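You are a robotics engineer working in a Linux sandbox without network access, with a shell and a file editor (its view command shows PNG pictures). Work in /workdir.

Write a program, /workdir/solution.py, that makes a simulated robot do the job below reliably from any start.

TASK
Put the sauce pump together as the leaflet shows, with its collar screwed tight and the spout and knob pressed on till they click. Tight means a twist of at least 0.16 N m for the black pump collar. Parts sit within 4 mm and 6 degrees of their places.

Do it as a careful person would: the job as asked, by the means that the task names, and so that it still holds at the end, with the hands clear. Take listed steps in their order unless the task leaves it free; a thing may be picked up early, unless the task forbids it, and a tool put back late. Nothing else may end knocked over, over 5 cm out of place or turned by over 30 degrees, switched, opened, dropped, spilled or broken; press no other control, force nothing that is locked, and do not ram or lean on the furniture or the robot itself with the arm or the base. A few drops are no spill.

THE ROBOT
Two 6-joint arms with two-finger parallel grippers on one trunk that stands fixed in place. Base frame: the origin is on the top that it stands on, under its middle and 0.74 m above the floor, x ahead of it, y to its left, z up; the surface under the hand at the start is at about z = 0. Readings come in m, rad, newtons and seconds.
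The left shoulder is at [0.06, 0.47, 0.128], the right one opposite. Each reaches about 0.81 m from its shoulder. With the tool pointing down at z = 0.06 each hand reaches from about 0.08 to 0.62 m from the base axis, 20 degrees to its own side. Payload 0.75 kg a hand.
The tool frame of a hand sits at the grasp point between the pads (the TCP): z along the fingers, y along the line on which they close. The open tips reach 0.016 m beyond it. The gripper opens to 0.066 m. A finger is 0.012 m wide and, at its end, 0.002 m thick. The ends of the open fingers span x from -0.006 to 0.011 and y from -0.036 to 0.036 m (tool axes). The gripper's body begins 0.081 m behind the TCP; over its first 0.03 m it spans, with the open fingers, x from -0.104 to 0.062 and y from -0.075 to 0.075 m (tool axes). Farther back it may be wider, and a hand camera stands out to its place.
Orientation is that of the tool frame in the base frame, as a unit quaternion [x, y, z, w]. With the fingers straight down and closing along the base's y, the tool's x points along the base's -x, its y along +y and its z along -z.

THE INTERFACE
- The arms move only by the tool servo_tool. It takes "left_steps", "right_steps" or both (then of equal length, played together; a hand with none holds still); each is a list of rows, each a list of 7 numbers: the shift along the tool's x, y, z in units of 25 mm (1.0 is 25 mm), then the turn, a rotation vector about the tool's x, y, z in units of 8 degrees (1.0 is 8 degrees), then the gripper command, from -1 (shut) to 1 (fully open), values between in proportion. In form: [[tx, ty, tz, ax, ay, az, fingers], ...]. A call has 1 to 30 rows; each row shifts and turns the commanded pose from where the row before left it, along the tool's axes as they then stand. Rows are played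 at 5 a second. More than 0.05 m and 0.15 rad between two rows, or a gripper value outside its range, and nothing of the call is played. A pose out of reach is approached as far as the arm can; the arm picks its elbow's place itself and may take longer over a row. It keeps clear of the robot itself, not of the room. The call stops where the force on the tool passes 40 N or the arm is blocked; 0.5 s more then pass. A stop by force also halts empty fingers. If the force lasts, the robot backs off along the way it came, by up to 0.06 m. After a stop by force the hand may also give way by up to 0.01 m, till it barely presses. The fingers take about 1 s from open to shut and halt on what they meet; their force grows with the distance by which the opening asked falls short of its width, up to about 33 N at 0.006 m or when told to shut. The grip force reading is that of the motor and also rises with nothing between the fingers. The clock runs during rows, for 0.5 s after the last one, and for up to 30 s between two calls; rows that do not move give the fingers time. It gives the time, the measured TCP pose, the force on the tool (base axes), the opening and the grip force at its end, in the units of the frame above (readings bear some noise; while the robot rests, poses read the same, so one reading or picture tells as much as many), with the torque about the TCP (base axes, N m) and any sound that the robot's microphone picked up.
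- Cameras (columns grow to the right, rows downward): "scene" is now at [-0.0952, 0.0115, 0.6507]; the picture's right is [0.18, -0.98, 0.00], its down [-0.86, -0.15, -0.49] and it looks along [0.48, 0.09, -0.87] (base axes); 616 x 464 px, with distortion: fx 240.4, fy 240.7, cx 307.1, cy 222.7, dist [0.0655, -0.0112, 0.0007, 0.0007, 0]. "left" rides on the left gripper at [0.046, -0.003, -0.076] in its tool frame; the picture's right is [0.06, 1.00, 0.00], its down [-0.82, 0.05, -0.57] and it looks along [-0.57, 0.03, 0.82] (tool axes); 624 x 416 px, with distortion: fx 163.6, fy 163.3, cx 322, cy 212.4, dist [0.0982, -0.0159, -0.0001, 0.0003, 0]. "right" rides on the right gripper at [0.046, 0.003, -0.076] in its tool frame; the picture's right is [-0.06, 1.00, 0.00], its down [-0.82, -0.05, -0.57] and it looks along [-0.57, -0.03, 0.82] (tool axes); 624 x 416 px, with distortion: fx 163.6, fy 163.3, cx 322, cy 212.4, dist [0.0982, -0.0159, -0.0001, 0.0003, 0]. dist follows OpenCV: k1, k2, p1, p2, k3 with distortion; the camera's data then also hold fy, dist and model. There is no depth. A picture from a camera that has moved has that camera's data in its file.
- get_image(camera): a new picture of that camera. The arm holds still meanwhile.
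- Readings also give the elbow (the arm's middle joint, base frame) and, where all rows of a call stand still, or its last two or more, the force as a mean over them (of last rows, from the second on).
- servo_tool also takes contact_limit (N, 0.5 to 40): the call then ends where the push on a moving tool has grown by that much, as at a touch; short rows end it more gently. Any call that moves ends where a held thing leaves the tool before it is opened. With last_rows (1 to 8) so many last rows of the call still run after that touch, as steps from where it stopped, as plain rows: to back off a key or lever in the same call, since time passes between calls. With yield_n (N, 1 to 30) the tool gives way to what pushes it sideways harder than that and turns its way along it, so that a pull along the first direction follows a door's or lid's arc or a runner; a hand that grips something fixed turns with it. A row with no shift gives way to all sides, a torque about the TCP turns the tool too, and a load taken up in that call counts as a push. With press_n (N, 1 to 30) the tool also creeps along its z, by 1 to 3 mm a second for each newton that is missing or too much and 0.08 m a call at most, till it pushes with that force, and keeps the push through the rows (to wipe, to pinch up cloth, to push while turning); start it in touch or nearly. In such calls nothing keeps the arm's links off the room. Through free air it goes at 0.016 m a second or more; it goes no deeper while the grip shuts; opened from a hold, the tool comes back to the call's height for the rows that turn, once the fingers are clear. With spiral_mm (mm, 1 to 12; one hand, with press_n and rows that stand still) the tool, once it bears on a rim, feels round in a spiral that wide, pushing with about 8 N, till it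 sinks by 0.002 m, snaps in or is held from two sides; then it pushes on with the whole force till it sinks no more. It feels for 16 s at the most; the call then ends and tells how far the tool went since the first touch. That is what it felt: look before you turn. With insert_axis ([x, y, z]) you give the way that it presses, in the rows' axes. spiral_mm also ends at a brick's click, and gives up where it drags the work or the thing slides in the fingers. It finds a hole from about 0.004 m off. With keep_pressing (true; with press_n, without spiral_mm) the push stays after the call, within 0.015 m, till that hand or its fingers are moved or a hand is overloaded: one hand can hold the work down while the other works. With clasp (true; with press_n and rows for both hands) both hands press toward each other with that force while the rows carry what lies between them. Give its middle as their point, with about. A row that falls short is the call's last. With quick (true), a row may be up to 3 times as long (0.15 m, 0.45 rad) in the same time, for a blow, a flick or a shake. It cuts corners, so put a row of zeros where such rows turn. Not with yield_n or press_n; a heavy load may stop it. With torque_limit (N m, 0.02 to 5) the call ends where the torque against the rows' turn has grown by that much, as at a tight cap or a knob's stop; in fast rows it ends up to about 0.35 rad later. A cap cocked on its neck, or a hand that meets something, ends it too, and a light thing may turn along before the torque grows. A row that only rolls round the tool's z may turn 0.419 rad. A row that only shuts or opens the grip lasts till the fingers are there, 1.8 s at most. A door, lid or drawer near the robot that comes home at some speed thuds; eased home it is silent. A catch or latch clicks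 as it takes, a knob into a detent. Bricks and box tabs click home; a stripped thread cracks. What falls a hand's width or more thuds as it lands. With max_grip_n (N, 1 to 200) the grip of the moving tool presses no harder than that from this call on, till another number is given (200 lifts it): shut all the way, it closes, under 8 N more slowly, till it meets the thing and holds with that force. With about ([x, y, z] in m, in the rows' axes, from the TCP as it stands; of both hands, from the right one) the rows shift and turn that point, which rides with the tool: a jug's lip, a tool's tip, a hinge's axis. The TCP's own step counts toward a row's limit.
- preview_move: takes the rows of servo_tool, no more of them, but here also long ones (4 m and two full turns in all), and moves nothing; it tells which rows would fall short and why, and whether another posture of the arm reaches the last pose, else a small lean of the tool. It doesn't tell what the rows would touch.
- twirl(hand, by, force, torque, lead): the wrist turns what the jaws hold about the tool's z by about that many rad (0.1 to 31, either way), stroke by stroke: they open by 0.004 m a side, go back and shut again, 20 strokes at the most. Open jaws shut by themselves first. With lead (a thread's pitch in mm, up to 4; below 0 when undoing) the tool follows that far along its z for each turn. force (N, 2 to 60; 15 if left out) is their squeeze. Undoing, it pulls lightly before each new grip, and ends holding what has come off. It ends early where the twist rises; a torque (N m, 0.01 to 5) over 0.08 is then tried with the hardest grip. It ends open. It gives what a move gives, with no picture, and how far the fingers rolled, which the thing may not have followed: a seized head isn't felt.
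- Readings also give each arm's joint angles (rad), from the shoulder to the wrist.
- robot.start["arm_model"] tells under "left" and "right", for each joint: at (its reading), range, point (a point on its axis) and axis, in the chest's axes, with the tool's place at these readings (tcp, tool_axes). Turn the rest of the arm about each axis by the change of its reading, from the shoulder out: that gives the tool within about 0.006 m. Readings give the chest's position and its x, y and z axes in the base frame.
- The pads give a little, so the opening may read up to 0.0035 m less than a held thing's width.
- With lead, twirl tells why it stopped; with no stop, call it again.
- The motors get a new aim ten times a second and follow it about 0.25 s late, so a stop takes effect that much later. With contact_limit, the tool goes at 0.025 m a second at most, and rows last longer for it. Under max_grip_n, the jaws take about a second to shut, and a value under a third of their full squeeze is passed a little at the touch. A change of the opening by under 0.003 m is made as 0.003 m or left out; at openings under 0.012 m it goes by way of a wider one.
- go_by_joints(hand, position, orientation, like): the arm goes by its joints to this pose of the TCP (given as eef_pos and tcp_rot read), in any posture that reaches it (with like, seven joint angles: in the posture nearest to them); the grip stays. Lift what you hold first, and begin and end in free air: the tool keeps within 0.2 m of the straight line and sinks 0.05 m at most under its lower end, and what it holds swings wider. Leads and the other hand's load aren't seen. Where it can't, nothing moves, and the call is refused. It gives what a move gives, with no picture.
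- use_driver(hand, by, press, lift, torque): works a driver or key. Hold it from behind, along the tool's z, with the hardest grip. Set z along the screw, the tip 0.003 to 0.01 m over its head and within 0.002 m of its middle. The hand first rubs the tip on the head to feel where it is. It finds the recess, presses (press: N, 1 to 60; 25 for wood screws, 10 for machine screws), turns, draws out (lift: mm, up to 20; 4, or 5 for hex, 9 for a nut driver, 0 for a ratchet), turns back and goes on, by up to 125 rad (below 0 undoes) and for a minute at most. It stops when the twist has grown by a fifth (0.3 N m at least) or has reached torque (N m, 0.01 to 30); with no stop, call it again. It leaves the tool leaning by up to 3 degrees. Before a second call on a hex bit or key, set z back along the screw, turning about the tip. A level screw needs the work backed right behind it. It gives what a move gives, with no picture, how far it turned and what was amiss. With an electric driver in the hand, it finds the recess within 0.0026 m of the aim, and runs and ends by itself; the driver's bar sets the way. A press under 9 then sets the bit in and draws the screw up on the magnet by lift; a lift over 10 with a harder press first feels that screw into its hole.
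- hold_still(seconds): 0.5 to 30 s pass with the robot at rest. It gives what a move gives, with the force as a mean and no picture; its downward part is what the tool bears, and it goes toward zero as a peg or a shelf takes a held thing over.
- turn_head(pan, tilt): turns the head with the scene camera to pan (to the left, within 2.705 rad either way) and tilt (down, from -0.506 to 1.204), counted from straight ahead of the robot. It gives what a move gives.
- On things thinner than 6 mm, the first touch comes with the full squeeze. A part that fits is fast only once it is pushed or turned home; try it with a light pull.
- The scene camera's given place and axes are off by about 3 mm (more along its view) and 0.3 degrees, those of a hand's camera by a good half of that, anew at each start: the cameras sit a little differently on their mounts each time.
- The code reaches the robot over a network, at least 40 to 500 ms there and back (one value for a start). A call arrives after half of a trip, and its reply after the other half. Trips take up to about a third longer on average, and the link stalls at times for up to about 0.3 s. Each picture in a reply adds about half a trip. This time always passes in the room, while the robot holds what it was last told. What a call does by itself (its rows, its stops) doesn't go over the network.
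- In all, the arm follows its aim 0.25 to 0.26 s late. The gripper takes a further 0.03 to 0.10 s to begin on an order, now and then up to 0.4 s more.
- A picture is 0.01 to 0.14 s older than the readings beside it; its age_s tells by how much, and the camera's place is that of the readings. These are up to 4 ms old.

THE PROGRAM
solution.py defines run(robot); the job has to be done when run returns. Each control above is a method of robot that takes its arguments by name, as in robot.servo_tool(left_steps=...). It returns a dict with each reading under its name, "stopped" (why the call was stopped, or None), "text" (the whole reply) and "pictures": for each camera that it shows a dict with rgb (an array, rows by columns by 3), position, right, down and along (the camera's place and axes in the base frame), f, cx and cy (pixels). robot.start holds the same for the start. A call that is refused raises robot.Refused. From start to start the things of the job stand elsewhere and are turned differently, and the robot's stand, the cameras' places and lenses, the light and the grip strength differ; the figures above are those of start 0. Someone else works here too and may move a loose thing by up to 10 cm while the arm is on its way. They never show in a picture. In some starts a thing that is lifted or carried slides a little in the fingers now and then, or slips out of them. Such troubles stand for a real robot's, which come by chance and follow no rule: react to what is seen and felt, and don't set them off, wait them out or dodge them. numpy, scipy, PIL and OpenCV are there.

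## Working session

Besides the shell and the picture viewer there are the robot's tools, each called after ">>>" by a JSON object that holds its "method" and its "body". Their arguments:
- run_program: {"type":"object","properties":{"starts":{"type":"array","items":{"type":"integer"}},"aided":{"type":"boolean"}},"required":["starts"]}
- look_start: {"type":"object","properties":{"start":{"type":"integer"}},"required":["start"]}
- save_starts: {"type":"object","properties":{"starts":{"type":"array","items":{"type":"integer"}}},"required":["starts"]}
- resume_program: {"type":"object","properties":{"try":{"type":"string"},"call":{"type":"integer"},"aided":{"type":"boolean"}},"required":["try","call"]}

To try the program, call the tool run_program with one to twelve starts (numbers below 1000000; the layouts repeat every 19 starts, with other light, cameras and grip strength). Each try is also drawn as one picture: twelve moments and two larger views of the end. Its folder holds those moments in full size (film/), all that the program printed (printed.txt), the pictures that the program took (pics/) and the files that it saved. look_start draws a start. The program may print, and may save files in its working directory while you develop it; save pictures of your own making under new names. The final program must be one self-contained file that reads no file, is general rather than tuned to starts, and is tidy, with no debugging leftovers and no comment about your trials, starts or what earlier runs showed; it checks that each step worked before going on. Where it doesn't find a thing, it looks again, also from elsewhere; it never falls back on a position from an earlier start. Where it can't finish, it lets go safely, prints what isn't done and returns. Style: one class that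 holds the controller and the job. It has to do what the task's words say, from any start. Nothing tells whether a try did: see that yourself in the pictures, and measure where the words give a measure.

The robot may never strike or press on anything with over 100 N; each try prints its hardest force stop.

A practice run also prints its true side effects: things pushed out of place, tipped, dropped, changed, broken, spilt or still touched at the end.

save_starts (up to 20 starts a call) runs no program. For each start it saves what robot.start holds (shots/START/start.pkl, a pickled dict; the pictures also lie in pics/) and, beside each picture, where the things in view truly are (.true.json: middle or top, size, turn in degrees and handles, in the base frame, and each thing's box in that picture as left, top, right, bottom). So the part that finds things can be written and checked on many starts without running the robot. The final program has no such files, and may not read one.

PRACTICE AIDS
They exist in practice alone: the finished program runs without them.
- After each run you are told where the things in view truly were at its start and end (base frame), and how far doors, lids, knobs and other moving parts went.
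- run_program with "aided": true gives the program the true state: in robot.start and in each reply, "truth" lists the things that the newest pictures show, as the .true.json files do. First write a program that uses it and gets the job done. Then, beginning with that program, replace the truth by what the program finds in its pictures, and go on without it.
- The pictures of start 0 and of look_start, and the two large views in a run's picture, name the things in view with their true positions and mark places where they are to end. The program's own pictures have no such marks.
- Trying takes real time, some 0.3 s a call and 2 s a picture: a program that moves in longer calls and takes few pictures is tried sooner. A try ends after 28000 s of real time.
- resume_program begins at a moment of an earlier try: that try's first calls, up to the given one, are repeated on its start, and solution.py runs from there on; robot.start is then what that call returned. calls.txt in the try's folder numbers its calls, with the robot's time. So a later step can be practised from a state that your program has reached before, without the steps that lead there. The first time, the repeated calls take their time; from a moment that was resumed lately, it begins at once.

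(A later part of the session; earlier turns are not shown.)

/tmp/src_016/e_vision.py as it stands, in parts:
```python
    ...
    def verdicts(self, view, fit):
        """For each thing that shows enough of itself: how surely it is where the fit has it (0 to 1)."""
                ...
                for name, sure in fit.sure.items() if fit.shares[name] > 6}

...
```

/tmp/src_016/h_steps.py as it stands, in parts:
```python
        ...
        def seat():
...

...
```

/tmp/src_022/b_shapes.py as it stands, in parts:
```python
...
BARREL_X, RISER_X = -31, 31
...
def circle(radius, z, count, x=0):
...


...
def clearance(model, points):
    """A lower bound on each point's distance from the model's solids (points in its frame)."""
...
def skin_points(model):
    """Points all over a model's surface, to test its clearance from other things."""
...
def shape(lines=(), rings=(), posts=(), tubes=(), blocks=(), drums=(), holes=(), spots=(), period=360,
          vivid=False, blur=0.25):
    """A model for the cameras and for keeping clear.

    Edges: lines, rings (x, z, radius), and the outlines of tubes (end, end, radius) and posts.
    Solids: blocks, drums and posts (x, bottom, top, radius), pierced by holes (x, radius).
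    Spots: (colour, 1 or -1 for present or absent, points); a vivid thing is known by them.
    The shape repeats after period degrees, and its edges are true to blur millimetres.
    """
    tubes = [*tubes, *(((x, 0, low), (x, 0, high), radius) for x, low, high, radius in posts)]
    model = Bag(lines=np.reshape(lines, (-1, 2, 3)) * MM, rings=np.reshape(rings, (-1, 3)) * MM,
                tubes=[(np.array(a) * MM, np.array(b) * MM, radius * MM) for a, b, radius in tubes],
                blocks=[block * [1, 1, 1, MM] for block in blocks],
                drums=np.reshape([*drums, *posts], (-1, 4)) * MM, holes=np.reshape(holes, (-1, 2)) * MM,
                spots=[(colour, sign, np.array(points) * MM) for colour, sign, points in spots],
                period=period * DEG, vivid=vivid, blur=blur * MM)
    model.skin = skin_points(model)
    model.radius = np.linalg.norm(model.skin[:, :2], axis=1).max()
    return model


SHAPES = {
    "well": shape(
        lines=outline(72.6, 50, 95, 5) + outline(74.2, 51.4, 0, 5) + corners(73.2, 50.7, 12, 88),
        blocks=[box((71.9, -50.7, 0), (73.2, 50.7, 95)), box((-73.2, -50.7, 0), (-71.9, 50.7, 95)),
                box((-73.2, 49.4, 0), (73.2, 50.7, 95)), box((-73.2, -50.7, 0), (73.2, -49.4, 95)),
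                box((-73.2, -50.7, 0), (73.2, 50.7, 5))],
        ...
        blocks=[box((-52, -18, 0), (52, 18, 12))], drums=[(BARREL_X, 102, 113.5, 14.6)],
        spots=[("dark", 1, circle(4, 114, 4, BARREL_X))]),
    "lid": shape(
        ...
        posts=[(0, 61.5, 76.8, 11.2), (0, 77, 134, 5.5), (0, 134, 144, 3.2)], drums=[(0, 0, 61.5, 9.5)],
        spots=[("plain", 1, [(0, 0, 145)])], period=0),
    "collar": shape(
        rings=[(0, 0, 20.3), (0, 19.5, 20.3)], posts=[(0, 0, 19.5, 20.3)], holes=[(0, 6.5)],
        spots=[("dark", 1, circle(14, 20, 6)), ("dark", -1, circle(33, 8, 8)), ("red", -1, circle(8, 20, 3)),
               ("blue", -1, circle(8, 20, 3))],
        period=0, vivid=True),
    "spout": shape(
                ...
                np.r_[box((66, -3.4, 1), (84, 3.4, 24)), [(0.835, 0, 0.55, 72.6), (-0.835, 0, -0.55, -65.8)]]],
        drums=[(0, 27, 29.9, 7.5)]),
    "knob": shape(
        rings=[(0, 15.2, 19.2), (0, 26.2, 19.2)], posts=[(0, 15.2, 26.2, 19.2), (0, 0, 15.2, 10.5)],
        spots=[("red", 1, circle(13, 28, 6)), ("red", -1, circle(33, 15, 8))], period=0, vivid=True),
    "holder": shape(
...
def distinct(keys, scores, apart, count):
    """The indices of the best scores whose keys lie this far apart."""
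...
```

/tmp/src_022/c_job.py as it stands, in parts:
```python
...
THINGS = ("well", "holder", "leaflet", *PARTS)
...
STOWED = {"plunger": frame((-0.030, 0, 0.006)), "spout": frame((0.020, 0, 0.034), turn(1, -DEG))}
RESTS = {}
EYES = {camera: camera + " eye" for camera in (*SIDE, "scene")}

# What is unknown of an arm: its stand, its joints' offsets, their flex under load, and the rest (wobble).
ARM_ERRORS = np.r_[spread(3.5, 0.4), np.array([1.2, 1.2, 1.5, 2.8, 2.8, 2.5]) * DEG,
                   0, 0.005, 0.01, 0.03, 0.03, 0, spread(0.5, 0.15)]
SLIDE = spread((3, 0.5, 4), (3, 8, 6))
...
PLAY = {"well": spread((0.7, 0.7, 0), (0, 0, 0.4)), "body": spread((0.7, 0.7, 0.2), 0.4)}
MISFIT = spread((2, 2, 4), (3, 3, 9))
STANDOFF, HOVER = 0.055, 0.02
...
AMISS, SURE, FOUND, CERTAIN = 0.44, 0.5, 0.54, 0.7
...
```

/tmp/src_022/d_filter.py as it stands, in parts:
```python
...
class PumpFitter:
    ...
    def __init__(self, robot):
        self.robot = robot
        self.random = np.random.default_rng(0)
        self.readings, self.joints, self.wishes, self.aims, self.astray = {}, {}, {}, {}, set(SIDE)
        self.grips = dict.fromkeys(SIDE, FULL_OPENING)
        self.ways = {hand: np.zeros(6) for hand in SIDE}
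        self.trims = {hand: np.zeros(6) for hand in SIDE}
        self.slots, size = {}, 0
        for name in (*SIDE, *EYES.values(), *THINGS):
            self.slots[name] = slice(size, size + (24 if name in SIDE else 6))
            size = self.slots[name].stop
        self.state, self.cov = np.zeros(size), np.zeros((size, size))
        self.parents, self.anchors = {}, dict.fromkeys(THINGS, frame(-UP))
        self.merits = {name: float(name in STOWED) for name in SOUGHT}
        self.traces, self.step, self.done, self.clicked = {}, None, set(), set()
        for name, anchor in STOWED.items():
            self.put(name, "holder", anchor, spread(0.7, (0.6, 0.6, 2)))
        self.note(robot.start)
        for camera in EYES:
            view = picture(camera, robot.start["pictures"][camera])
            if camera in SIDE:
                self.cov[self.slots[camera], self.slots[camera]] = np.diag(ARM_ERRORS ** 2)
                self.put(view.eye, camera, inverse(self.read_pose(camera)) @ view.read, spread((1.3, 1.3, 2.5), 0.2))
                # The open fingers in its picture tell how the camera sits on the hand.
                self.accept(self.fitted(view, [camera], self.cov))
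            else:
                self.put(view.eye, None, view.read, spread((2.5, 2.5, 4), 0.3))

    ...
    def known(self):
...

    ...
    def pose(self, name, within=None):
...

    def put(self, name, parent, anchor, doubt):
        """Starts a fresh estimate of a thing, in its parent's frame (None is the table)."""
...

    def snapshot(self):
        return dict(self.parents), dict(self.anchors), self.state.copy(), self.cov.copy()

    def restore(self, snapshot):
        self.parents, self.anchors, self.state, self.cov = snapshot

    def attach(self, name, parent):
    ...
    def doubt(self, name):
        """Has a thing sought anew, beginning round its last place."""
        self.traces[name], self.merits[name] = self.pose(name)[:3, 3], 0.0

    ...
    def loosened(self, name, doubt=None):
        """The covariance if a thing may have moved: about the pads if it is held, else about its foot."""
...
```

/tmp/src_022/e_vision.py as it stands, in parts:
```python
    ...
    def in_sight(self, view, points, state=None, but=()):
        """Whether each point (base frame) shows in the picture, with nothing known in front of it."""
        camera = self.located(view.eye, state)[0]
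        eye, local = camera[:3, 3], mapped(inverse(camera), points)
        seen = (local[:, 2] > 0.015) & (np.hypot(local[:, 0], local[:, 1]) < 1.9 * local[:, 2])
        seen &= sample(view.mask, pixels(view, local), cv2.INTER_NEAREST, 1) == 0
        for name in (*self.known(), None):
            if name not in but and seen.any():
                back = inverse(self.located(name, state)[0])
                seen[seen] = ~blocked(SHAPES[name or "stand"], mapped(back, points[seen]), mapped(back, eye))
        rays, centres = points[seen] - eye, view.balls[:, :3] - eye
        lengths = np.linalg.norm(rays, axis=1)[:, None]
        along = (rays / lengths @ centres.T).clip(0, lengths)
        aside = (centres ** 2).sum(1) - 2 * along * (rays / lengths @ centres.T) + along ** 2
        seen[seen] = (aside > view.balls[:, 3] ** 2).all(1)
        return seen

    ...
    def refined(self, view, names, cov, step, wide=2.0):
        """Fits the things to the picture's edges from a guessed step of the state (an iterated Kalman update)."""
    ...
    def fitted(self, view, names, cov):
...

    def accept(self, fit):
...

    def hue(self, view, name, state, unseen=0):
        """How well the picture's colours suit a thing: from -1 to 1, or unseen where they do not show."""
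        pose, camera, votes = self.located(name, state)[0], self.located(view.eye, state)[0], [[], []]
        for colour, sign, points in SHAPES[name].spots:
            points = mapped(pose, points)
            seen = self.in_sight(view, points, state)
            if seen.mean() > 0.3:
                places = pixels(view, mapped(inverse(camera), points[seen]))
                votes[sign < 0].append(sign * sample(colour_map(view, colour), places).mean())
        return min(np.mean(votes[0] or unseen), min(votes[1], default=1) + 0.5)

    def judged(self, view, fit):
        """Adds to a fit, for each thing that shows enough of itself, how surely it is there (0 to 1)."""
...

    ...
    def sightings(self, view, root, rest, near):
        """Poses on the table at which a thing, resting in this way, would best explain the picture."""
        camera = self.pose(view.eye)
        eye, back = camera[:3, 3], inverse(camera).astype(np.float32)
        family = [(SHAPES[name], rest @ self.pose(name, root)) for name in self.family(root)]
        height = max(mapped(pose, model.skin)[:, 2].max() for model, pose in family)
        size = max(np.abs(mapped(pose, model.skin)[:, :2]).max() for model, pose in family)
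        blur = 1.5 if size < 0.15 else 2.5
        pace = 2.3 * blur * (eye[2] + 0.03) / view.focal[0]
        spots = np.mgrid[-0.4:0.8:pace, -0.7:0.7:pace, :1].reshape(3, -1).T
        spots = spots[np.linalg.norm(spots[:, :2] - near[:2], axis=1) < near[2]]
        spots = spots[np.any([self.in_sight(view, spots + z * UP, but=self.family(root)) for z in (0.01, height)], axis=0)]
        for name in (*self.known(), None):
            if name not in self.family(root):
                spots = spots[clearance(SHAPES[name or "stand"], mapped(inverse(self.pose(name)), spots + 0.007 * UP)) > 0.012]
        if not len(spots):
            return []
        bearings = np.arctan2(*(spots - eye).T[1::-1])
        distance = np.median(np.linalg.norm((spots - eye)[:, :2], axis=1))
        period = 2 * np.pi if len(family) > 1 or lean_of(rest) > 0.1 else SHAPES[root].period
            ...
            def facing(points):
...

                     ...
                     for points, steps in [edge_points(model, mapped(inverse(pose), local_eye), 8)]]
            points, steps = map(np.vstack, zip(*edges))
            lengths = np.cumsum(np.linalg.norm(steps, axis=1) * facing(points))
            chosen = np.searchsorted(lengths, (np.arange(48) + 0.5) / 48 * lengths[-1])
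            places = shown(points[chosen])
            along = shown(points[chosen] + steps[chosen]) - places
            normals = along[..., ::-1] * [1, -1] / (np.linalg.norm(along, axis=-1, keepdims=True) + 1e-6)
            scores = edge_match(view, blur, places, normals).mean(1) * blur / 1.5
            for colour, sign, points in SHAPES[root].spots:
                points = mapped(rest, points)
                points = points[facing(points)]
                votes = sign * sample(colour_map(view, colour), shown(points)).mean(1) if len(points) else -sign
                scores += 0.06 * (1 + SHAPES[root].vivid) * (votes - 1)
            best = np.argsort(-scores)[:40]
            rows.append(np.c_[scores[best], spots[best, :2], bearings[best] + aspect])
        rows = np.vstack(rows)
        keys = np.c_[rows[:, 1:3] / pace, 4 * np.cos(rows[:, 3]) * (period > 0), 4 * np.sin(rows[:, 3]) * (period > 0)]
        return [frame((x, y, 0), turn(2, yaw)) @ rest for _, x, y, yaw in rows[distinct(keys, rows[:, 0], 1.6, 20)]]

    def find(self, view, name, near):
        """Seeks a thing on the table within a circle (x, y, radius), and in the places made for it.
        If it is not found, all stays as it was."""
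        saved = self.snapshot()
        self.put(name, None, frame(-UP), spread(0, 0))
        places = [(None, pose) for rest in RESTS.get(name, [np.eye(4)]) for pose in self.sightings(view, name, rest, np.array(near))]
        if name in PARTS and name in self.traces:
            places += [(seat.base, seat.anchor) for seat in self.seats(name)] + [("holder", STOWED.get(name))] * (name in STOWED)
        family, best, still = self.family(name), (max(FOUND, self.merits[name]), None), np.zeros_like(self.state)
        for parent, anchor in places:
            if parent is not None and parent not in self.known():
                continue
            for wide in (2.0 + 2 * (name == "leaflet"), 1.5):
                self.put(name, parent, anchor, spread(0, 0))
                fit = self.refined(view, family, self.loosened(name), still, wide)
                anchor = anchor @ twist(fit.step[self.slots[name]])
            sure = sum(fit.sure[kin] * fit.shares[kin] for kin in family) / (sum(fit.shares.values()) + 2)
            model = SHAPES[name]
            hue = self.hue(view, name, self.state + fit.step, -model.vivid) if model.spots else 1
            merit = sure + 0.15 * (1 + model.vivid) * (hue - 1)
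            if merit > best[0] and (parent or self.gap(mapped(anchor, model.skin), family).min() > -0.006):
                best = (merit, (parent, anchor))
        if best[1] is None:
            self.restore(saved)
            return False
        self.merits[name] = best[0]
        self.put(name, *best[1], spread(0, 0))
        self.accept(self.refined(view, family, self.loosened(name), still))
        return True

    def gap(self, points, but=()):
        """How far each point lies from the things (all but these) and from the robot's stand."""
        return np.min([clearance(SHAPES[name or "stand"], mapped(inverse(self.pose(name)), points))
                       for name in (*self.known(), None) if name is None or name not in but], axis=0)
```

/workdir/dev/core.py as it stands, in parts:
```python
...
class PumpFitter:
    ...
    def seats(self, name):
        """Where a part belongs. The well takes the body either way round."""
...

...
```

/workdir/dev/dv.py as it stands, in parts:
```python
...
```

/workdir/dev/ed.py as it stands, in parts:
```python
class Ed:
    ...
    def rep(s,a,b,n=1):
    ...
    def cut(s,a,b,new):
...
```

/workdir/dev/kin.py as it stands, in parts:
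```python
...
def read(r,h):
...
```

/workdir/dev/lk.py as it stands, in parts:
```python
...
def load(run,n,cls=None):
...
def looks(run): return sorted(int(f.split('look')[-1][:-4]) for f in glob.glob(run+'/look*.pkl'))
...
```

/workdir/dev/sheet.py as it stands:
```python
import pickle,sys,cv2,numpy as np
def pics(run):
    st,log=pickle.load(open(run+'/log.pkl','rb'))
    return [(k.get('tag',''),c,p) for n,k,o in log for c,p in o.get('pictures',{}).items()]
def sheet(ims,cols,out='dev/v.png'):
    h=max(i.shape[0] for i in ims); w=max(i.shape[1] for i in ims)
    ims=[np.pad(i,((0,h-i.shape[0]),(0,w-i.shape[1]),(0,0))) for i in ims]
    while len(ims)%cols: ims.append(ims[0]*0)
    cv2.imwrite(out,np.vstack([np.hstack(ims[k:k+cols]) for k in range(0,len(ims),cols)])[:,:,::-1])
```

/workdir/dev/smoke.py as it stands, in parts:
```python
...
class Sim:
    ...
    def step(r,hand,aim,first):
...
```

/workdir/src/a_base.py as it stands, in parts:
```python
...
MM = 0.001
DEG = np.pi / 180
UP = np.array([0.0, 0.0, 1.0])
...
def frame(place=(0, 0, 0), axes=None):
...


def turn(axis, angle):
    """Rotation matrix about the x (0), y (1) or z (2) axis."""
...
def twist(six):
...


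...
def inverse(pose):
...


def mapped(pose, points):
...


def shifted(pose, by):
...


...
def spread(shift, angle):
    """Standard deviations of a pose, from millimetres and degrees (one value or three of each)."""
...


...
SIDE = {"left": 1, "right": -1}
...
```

```bash
cd /workdir && grep -v "plan\|glide\|push" runs/024_start4/log.txt | sed 's/  */ /g' | cut -c1-160 | sed -n '18,60p'; tail -3 runs/024_start4/log.txt | cut -c1-200
```

```text
 6 9 = find True 4.4s
 6 9 find {} body .
 6 9 = find True 3.0s
 6 9 find {} leaflet .
 6 9 = find True 3.0s
 7 31 travel left [200.0 250.0 300.0 y0 l180.0]
 9 34 look left well:0.90 leaflet:0.88 body:0.87 lid:0.85 collar:0.76 | err 
 9 34 travel left [280.0 160.0 290.0 y-100 l165.0]
 11 40 look left well:0.91 holder:0.88 leaflet:0.90 body:0.89 lid:0.87 plunger:0.88 collar:0.70 spout:0.89 knob:0.91 | err 
 11 40 travel left [300.0 100.0 280.0 y-50 l175.0]
 13 44 look left well:0.89 holder:0.88 leaflet:0.89 body:0.90 lid:0.81 plunger:0.88 spout:0.85 knob:0.90 | err 
 13 44 park left
 13 44 travel left [260.0 500.0 330.0 y0 l180.0]
 14 50 travel right [200.0 -250.0 300.0 y0 l180.0]
 16 54 look right well:0.87 holder:0.87 leaflet:0.89 body:0.74 lid:0.81 plunger:0.88 collar:0.90 spout:0.84 knob:0.86 | err 
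 16 54 travel right [280.0 -160.0 290.0 y100 l165.0]
 18 60 look right well:0.88 holder:0.87 leaflet:0.88 body:0.85 lid:0.82 plunger:0.84 knob:0.89 | err 
 18 60 travel right [300.0 -100.0 280.0 y50 l175.0]
 20 64 look right well:0.85 holder:0.88 leaflet:0.85 body:0.85 lid:0.81 plunger:0.85 spout:0.83 knob:0.90 | err 
 20 64 park right
 20 64 travel right [260.0 -500.0 330.0 y0 l180.0]
 21 70 = survey True 23.8s
 22 70 look scene well:0.92 holder:0.89 leaflet:0.90 body:0.87 lid:0.88 plunger:0.89 collar:0.91 spout:0.87 knob:0.90 | err 
 22 70 stopovers body
 22 70 = stopovers . 0.6s
 22 70 pick body {cost=0.0258 hand=left tilt=15 heading=270}
 22 70 approach left body [-31.0 0.7 105.2 y-90 l165.0]
 22 70 park right
 22 70 travel left [268.2 119.0 158.3 y-24 l165.0]
 24 76 look left well:0.90 leaflet:0.81 body:0.87 knob:0.83 | err body(0.7 0.3 0.0 0.3 0.0)
 26 79 look left well:0.89 leaflet:0.84 body:0.88 knob:0.86 | err body(0.6 0.3 0.0 0.3 0.0)
 29 83 look left well:0.73 leaflet:0.85 body:0.88 knob:0.80 | err body(0.5 0.3 0.0 0.3 0.0)
 30 87 squeeze left 0 -> 29.6 33.1
 30 87 raise_hand left 0.03
 32 89 look left well:0.90 body:0.86 knob:0.86 | err body(0.2 0.3 0.3 -0.3 -0.4)
 32 89 in hand body grip pt [ 1.6 -0.1 8.8] axis [-0.245 -0.007 -0.97 ] world [293.6 143.9 26.3 y67 l0.6]
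 32 89 travel left [331.2 251.2 258.3 y-113 l165.8]
 33 95 lose body
 33 95 doubt body
 34 97 >> servo_tool None heard: thud
 35 100 squeeze left 0.066 -> 65.5 0.1
 35 100 DROP body [360.0 240.0 154.4 y-20 l0.0] [([0.328, 0.242, 0.057], 0)]
 35 100 raise_hand left 0.05
119   302   travel right [260.0 -500.0 330.0 y0 l180.0]
120   306    glide right z 328.3 err [-0.8 -1.1 -1.7] 0.5 F [ 0.8  1.6 -3.6] w 65.5 T -0.05
121   306  look scene well:0.92 holder:0.90 leaflet:0.90 | err 
```

View /workdir/dev/v1.png

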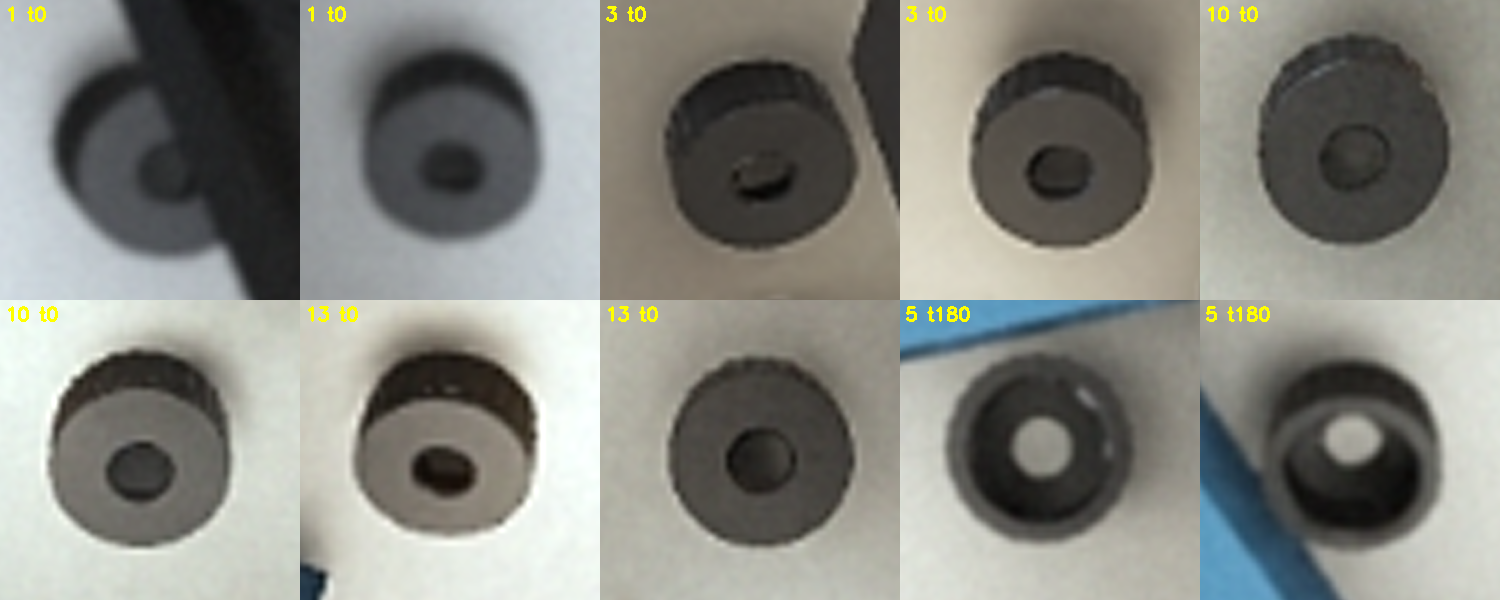

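View /workdir/dev/v2.png

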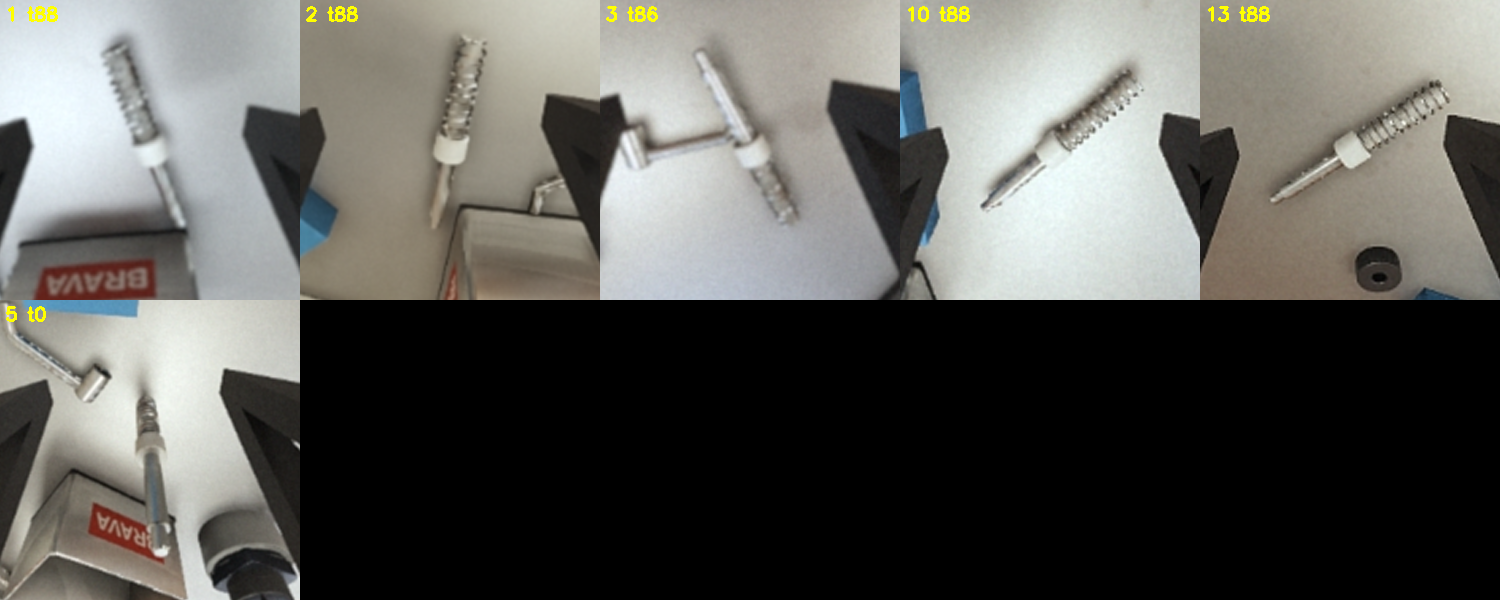

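```bash
cd /workdir && python3 - <<'E'
import sys; sys.path.insert(0,'dev')
exec(open('dev/lk.py').read())
for run in ('runs/024_start4','runs/024_start6'):
    for n in looks(run)[9:]:
        s,c,w,r=load(run,n); print(n,c,len(r.get('truth',[])),end=' | ')
    print(); print(r['text'][-300:], r.keys())
E
grep -h "DROP" runs/024_start4/log.txt runs/024_start6/log.txt; python3 dev/dv.py spout; cp dev/v.png dev/v3.png; python3 dev/dv.py knob; cp dev/v.png dev/v4.png; python3 dev/dv.py body; python3 -c "
import cv2,numpy as np
cv2.imwrite('/workdir/dev/v5.png',np.vstack([cv2.imread('/workdir/dev/%s.png'%n)[:h] for n,h in (('v3',600),('v4',300),('v',600))]))"
```

```text
26 left 9 | 29 left 9 | 32 left 9 | 37 scene 9 | 40 right 9 | 42 right 9 | 45 right 9 | 48 right 9 | 53 scene 9 | 55 right 9 | 57 right 9 | 60 right 9 | 63 right 9 | 68 scene 0 | 71 right 0 | 73 right 0 | 76 right 0 | 79 right 0 | 85 scene 0 | 89 left 0 | 91 left 0 | 94 left 0 | 97 left 0 | 104 scene 0 | 107 right 0 | 109 right 0 | 112 right 0 | 115 right 0 | 121 scene 0 | 
taken dict_keys(['stopped', 'text', 'taken', 'truth', 'pictures'])
26 right 9 | 28 right 9 | 31 right 9 | 33 right 9 | 36 right 9 | 42 scene 0 | 45 left 0 | 47 left 0 | 50 left 0 | 53 left 0 | 58 scene 0 | 60 left 0 | 62 left 0 | 65 left 0 | 68 left 0 | 73 scene 0 | 76 right 0 | 78 right 0 | 81 right 0 | 84 right 0 | 89 scene 0 | 91 right 0 | 93 right 0 | 96 right 0 | 99 right 0 | 105 scene 7 | 107 right 8 | 109 right 8 | 112 right 8 | 115 right 8 | 123 scene 0 | 
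taken dict_keys(['stopped', 'text', 'taken', 'truth', 'pictures'])
 35   100  DROP body [360.0 240.0 154.4 y-20 l0.0] [([0.328, 0.242, 0.057], 0)]
 51   136  DROP spout [240.0 -180.0 99.0 y-123 l0.0] [([0.212, -0.215, 0.007], 90)]
 66   166  DROP knob [280.0 0.0 65.2 y56 l0.0] []
 83   211  DROP collar [440.0 -340.0 71.5 y55 l0.0] []
102   264  DROP lid [440.0 340.0 146.4 y28 l0.0] []
118   299  DROP plunger [320.0 -100.0 70.8 y-132 l30.0] []
 40    94  DROP knob [360.0 -340.0 51.1 y78 l0.0] []
 56   133  DROP lid [300.0 300.0 157.4 y-57 l0.0] []
 71   161  DROP body [180.0 -60.0 125.3 y-131 l0.0] []
 87   193  DROP plunger [300.0 -140.0 128.5 y-120 l0.0] []
103   225  DROP spout [140.0 -300.0 60.7 y125 l0.0] []
119   256  DROP collar [200.0 200.0 129.9 y89 l55.0] [([0.218, 0.276, 0.021], 90)]
```

```bash
cd /workdir && python3 - <<'E'
import sys; sys.path.insert(0,'dev')
exec(open('dev/lk.py').read())
ims=[]
for run,ns in (('runs/024_start4',(68,85,104,121)),('runs/024_start6',(42,58,89,123))):
    for n in ns:
        s,c,w,r=load(run,n); im=r['pictures']['scene']['rgb'][90:330,170:470].copy(); im=cv2.resize(im,(400,320),interpolation=cv2.INTER_CUBIC); cv2.putText(im,str(n),(5,20),0,.6,(255,255,0),2); ims.append(im)
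tile(ims,4,'dev/v.png')
E
```

```text
(no output)
```

View /workdir/dev/v5.png

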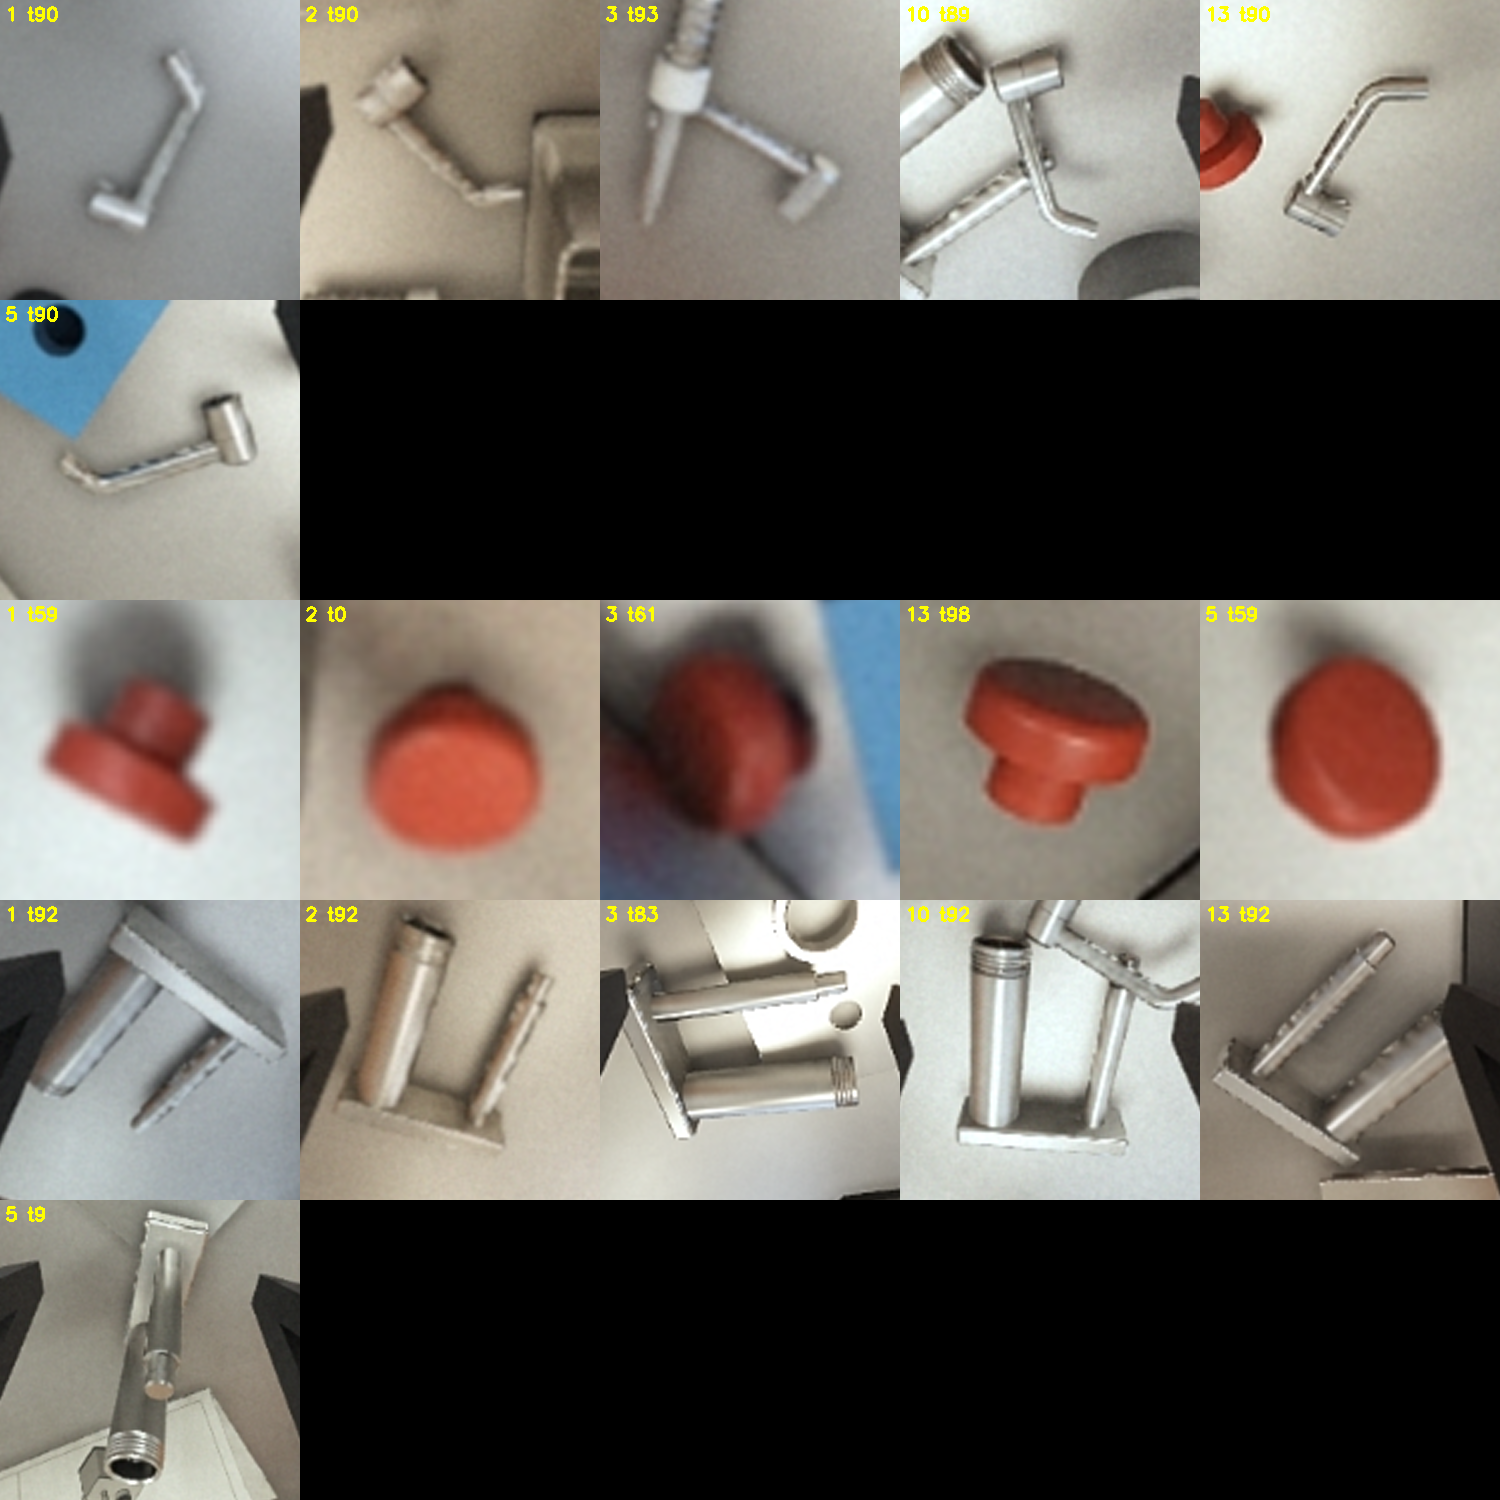

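View /workdir/dev/v.png

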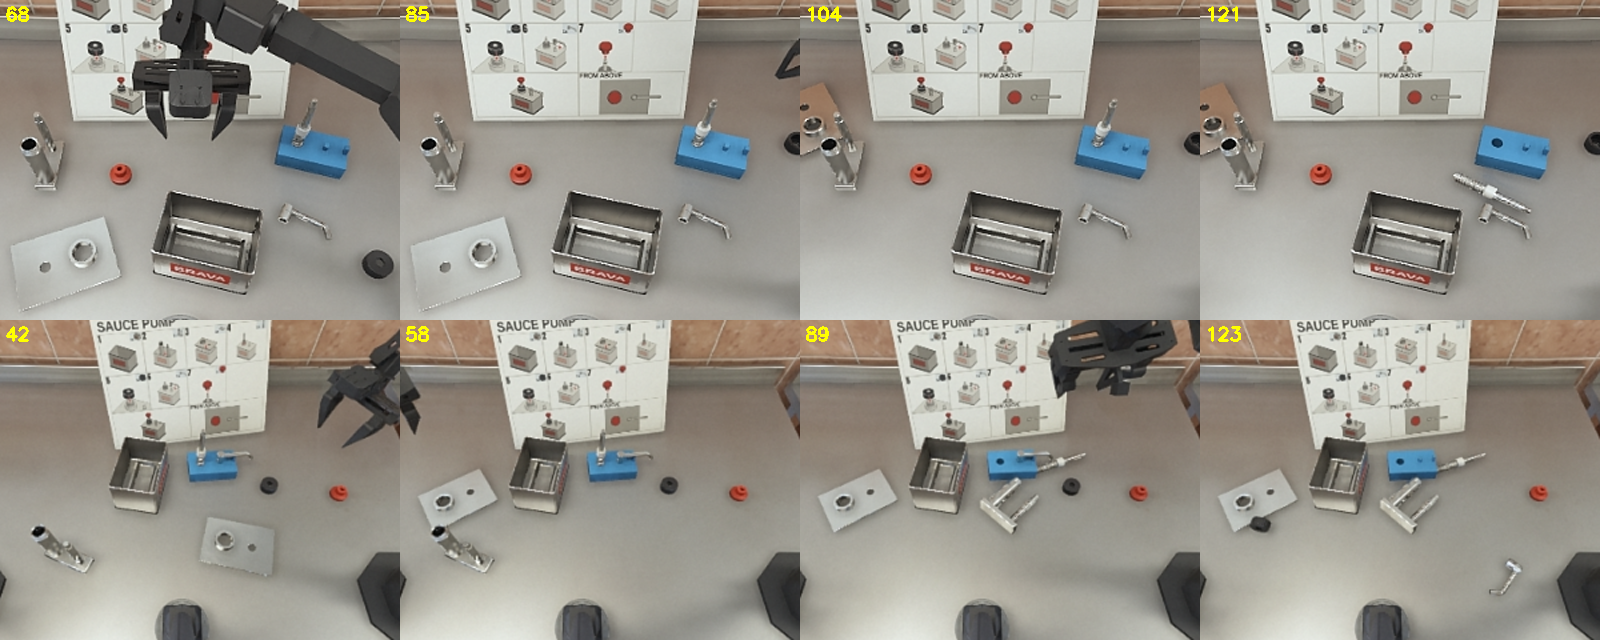

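```bash
cd /workdir && python3 - <<'E'
exec(open('dev/ed.py').read())
Ed('src/b_shapes.py').rep('''    Spots: (colour, 1 or -1 for present or absent, points); a vivid thing is known by them.
''','''    Spots: (colour, 1 or -1 for present or absent, points); a vivid thing is known by them, and those
    inside a solid show from all sides. It may lie turned about its x axis by one of the angles in rests.
''').rep('''          vivid=False, blur=0.25):''','''          vivid=False, blur=0.25, rests=()):''').rep('''                spots=[(colour, sign, np.array(points) * MM) for colour, sign, points in spots],
''','').rep('''    model.skin = skin_points(model)
    model.radius = np.linalg.norm(model.skin[:, :2], axis=1).max()
''','''    model.spots = [(colour, sign, points, clearance(model, points).max() < -MM)
                   for colour, sign, points in spots for points in [np.array(points) * MM]]
    model.skin = skin_points(model)
    model.radius = np.linalg.norm(model.skin[:, :2], axis=1).max()
    model.rests = [np.eye(4)] + [frame(-(model.skin @ axes[2]).min() * UP, axes)
                                 for angle in rests for axes in [turn(0, angle * DEG)]]
''').rep('''        spots=[("dark", 1, circle(4, 114, 4, BARREL_X))]),''','''        spots=[("dark", 1, circle(4, 114, 4, BARREL_X))], rests=(92, -92)),''').rep('''        spots=[("plain", 1, [(0, 0, 145)])], period=0),''','''        spots=[("plain", 1, [(0, 0, 145)])], period=0, rests=(88,)),''').rep('''        rings=[(0, 0, 20.3), (0, 19.5, 20.3)], posts=[(0, 0, 19.5, 20.3)], holes=[(0, 6.5)],
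        spots=[("dark", 1, circle(14, 20, 6)), ("dark", -1, circle(33, 8, 8)), ("red", -1, circle(8, 20, 3)),
               ("blue", -1, circle(8, 20, 3))],
        period=0, vivid=True),''','''        rings=[(0, 0, 20.3), (0, 19.5, 20.3), (0, 0, 15.5), (0, 19.5, 6.8)], posts=[(0, 0, 19.5, 20.3)], holes=[(0, 6.5)],
        spots=[("dark", 1, circle(14, 12, 6)), ("dark", -1, circle(33, 8, 8)), ("red", -1, circle(10, 12, 3)),
               ("blue", -1, circle(10, 12, 3))],
        period=0, vivid=True, rests=(90, 180)),''').rep('''        drums=[(0, 27, 29.9, 7.5)]),''','''        drums=[(0, 27, 29.9, 7.5)], rests=(90, -90, 180)),''').rep('''        rings=[(0, 15.2, 19.2), (0, 26.2, 19.2)], posts=[(0, 15.2, 26.2, 19.2), (0, 0, 15.2, 10.5)],
        spots=[("red", 1, circle(13, 28, 6)), ("red", -1, circle(33, 15, 8))], period=0, vivid=True),''','''        rings=[(0, 15.2, 19.2), (0, 26.2, 19.2), (0, 0, 10.5)], posts=[(0, 15.2, 26.2, 19.2), (0, 0, 15.2, 10.5)],
        spots=[("red", 1, circle(12, 21, 6)), ("red", -1, circle(33, 15, 8))], period=0, vivid=True, rests=(59, 98, 180)),''')
Ed('src/c_job.py').rep('RESTS = {}\n','').rep('''EYES = {camera: camera + " eye" for camera in (*SIDE, "scene")}
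''','''EYES = {camera: camera + " eye" for camera in (*SIDE, "scene")}
PAST_EYES = [f"past eye {count}" for count in range(6)]
# What a part may fall onto, and how high that is.
LEDGES = {"holder": 0.034, "well": 0.095}
''').rep('''MISFIT = ''','''TUMBLE = spread(8, 12)
MISFIT = ''')
Ed('src/d_filter.py').rep('(*SIDE, *EYES.values(), *THINGS)','(*SIDE, *EYES.values(), *THINGS, *PAST_EYES)').rep('''        self.parents, self.anchors, self.state, self.cov = snapshot
''','''        self.parents, self.anchors, self.state, self.cov = (item.copy() for item in snapshot)
''').rep('return dict(self.parents), dict(self.anchors), self.state.copy(), self.cov.copy()','return self.parents.copy(), self.anchors.copy(), self.state.copy(), self.cov.copy()').rep('self.traces[name], self.merits[name] = self.pose(name)[:3, 3], 0.0','self.traces[name], self.merits[name] = self.pose(name), 0.0')
Ed('src/e_vision.py').rep('''        for colour, sign, points in SHAPES[name].spots:
            points = mapped(pose, points)
            seen = self.in_sight(view, points, state)
''','''        for colour, sign, points, inner in SHAPES[name].spots:
            points = mapped(pose, points)
            seen = self.in_sight(view, points, state, [name] * int(inner))
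''').rep('''            for colour, sign, points in SHAPES[root].spots:
                points = mapped(rest, points)
                points = points[facing(points)]
''','''            for colour, sign, points, inner in SHAPES[root].spots:
                points = mapped(rest, points)
                points = points[inner | facing(points)]
''').rep('''        height = max(mapped(pose, model.skin)[:, 2].max() for model, pose in family)
        size = max(np.abs(mapped(pose, model.skin)[:, :2]).max() for model, pose in family)
''','''        skin = np.vstack([mapped(pose, model.skin) for model, pose in family])
        foot, top, size = skin[:, 2].min(), skin[:, 2].max(), np.abs(skin[:, :2]).max()
''').rep('for z in (0.01, height)]','for z in (foot + 0.01, top)]').rep('''        for name in (*self.known(), None):
            if name not in self.family(root):
                spots = spots[clearance(SHAPES[name or "stand"], mapped(inverse(self.pose(name)), spots + 0.007 * UP)) > 0.012]
''','''        spots = spots[self.gap(spots + (foot + 0.02) * UP, self.family(root)) > 0.008]
''').cut('    def find(self, view, name, near):','    def gap(self','''    def candidates(self, view, name, places, doubt=None):
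        """Fits a thing to the picture from each of these places (parent, anchor), and gives its merit there."""
        saved, family, model, rows = self.snapshot(), self.family(name), SHAPES[name], []
        for parent, anchor in places:
            for wide in (2.0 + 2 * (name == "leaflet"), 1.5):
                self.put(name, parent, anchor, spread(0, 0))
                fit = self.refined(view, family, self.loosened(name, None if parent else doubt), 0 * self.state, wide)
                anchor = anchor @ twist(fit.step[self.slots[name]])
            sure = sum(fit.sure[kin] * fit.shares[kin] for kin in family) / (sum(fit.shares.values()) + 2)
            hue = self.hue(view, name, self.state + fit.step, -model.vivid) if model.spots else 1
            if parent or self.gap(mapped(anchor, model.skin), family).min() > -0.006:
                rows.append(Bag(merit=sure + 0.15 * (1 + model.vivid) * (hue - 1), parent=parent, anchor=anchor))
        self.restore(saved)
        return sorted(rows, key=lambda row: -row.merit)

    def find(self, view, name, near, rest=np.eye(4)):
        """Seeks a thing on the table within a circle (x, y, radius). If it is not found, all stays as it was."""
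        for found in self.candidates(view, name, self.sightings(view, name, rest, near))[:1]:
            if found.merit > max(FOUND, self.merits[name]):
                self.merits[name] = found.merit
                self.put(name, None, found.anchor, spread(0, 0))
                self.accept(self.refined(view, self.family(name), self.loosened(name), 0 * self.state))

    def leads(self, view, name, near):
        """The likeliest places of a lost part: lying any way up on the table or on a ledge, or in a place made for it."""
        groups = []
        for rest in SHAPES[name].rests:
            groups.append(self.sightings(view, name, rest, near))
            for ledge, height in LEDGES.items():
                if ledge in self.known() and np.linalg.norm((self.pose(ledge) - self.traces[name])[:2, 3]) < 0.2:
                    groups.append(self.sightings(view, name, shifted(rest, height * UP),
                                                 (*self.pose(ledge)[:2, 3], SHAPES[ledge].radius))[:6])
        groups += [[(seat.base, seat.anchor)] for seat in self.seats(name) if seat.base in self.known()]
        groups += [[("holder", STOWED[name])]] if name in STOWED and "holder" in self.known() else []
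        return [lead for group in groups for lead in self.candidates(view, name, group, TUMBLE)[:3] if lead.merit > 0.25]

    def weighed(self, views, name, lead):
        """Fits a part to several pictures, beginning at a lead, and gives how well they all bear it out."""
        self.put(name, lead.parent, lead.anchor, spread(0, 0))
        self.cov = self.loosened(name, None if lead.parent else TUMBLE)
        self.accept(self.refined(lead.view, [name], self.cov, 0 * self.state))
        for view in views[::-1]:
            if view is not lead.view:
                self.accept(self.fitted(view, [name], self.cov))
        fits = [self.judged(view, self.refined(view, [name], 0 * self.cov, 0 * self.state, 1.0)) for view in views]
        skin = mapped(self.pose(name), SHAPES[name].skin)
        afloat = 0 if lead.parent else abs(np.minimum(self.gap(skin, [name]), skin[:, 2]).min())
        return (sum(fit.verdicts.get(name, 0) * fit.shares[name] for fit in fits) / (sum(fit.shares[name] for fit in fits) + 6)
                - 20 * max(afloat - 0.004, 0))

''').rep('''        return [frame((x, y, 0), turn(2, yaw)) @ rest for _, x, y, yaw in rows[distinct(keys, rows[:, 0], 1.6, 20)]]''','''        return [(None, frame((x, y, 0), turn(2, yaw)) @ rest) for _, x, y, yaw in rows[distinct(keys, rows[:, 0], 1.6, 20)]]''')
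E
grep -n "def sightings" -A22 src/e_vision.py; cat dev/t4.py
```

```text
186:    def sightings(self, view, root, rest, near):
187-        """Poses on the table at which a thing, resting in this way, would best explain the picture."""
188-        camera = self.pose(view.eye)
189-        eye, back = camera[:3, 3], inverse(camera).astype(np.float32)
190-        family = [(SHAPES[name], rest @ self.pose(name, root)) for name in self.family(root)]
191-        skin = np.vstack([mapped(pose, model.skin) for model, pose in family])
192-        foot, top, size = skin[:, 2].min(), skin[:, 2].max(), np.abs(skin[:, :2]).max()
193-        blur = 1.5 if size < 0.15 else 2.5
194-        pace = 2.3 * blur * (eye[2] + 0.03) / view.focal[0]
195-        spots = np.mgrid[-0.4:0.8:pace, -0.7:0.7:pace, :1].reshape(3, -1).T
196-        spots = spots[np.linalg.norm(spots[:, :2] - near[:2], axis=1) < near[2]]
197-        spots = spots[np.any([self.in_sight(view, spots + z * UP, but=self.family(root)) for z in (foot + 0.01, top)], axis=0)]
198-        spots = spots[self.gap(spots + (foot + 0.02) * UP, self.family(root)) > 0.008]
199-        if not len(spots):
200-            return []
201-        bearings = np.arctan2(*(spots - eye).T[1::-1])
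202-        distance = np.median(np.linalg.norm((spots - eye)[:, :2], axis=1))
203-        period = 2 * np.pi if len(family) > 1 or lean_of(rest) > 0.1 else SHAPES[root].period
204-        rows = []
205-        for aspect in np.arange(0, period + 1e-3, min(pace / size, 15 * DEG)):
206-            local_eye = turn(2, -aspect) @ [-distance, 0, eye[2]]
207-            cos, sin = (wave(bearings + aspect).astype(np.float32)[:, None] for wave in (np.cos, np.sin))
208-
"""offline: detection + survey looks on the recorded surveys"""
import os; os.environ['OMP_NUM_THREADS']=os.environ['OPENBLAS_NUM_THREADS']='1'
import sys,glob; sys.path.insert(0,'/workdir/dev')
exec(open('/workdir/dev/core.py').read()); exec(open('/workdir/dev/tools.py').read())
from sheet import sheet as tile
cv2.setNumThreads(1)
class Fake:
    def __init__(s,st): s.start=st; s.next=st
    def get_image(s,camera): return s.next
RUNS={int(r.split('start')[1])%19:r for r in glob.glob('runs/00[789]_start*')}
def one(L,verbose=False):
    st,log=pickle.load(open(RUNS[L]+'/survey.pkl','rb')); f=Fake(st); s=PumpFitter(f); out=[]; ims=[]
    tr=list({t['name']:t for o in [st]+[o for c,r,o in log] for t in o['truth']}.values())
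    txt=[]; t=time.time(); low=[]
    for c,r,o in log:
        s.note(r); f.next=o; v=s.look(c)
        low+=['%s%d:%s %.2f'%(c[0],len(ims),n,q) for n,q in v.verdicts.items() if q<.5]
        for n in s.missing():
            if s.find(v,n,WORKTOP):
                e=truth_error(s,tr,[n]).get(n)
                txt.append('%s@%d %.2f %s'%(n,len(ims),s.merits[n],'-' if e is None else '%.0f/%.0f%s'%(np.hypot(*e[:2]),e[3],' BAD' if np.hypot(*e[:2])>15 or abs(e[3])>12 else '')))
        ims.append(overlay(s,v,1))
    out.append('%d '%L+' | '.join(txt)+' %.1fs MISSING %s low %s'%(time.time()-t,s.missing(),low))
    tile(ims,3,'dev/s%d.png'%L); pickle.dump({k:v for k,v in s.__dict__.items() if k!='robot'},open('dev/f%d.pkl'%L,'wb'))
    return '\n'.join(out)
if __name__=='__main__':
    from multiprocessing import Pool
    with Pool(2) as p:
        for o in p.imap(one,[int(a) for a in sys.argv[1:]] or range(19)): print(o,flush=True)
```

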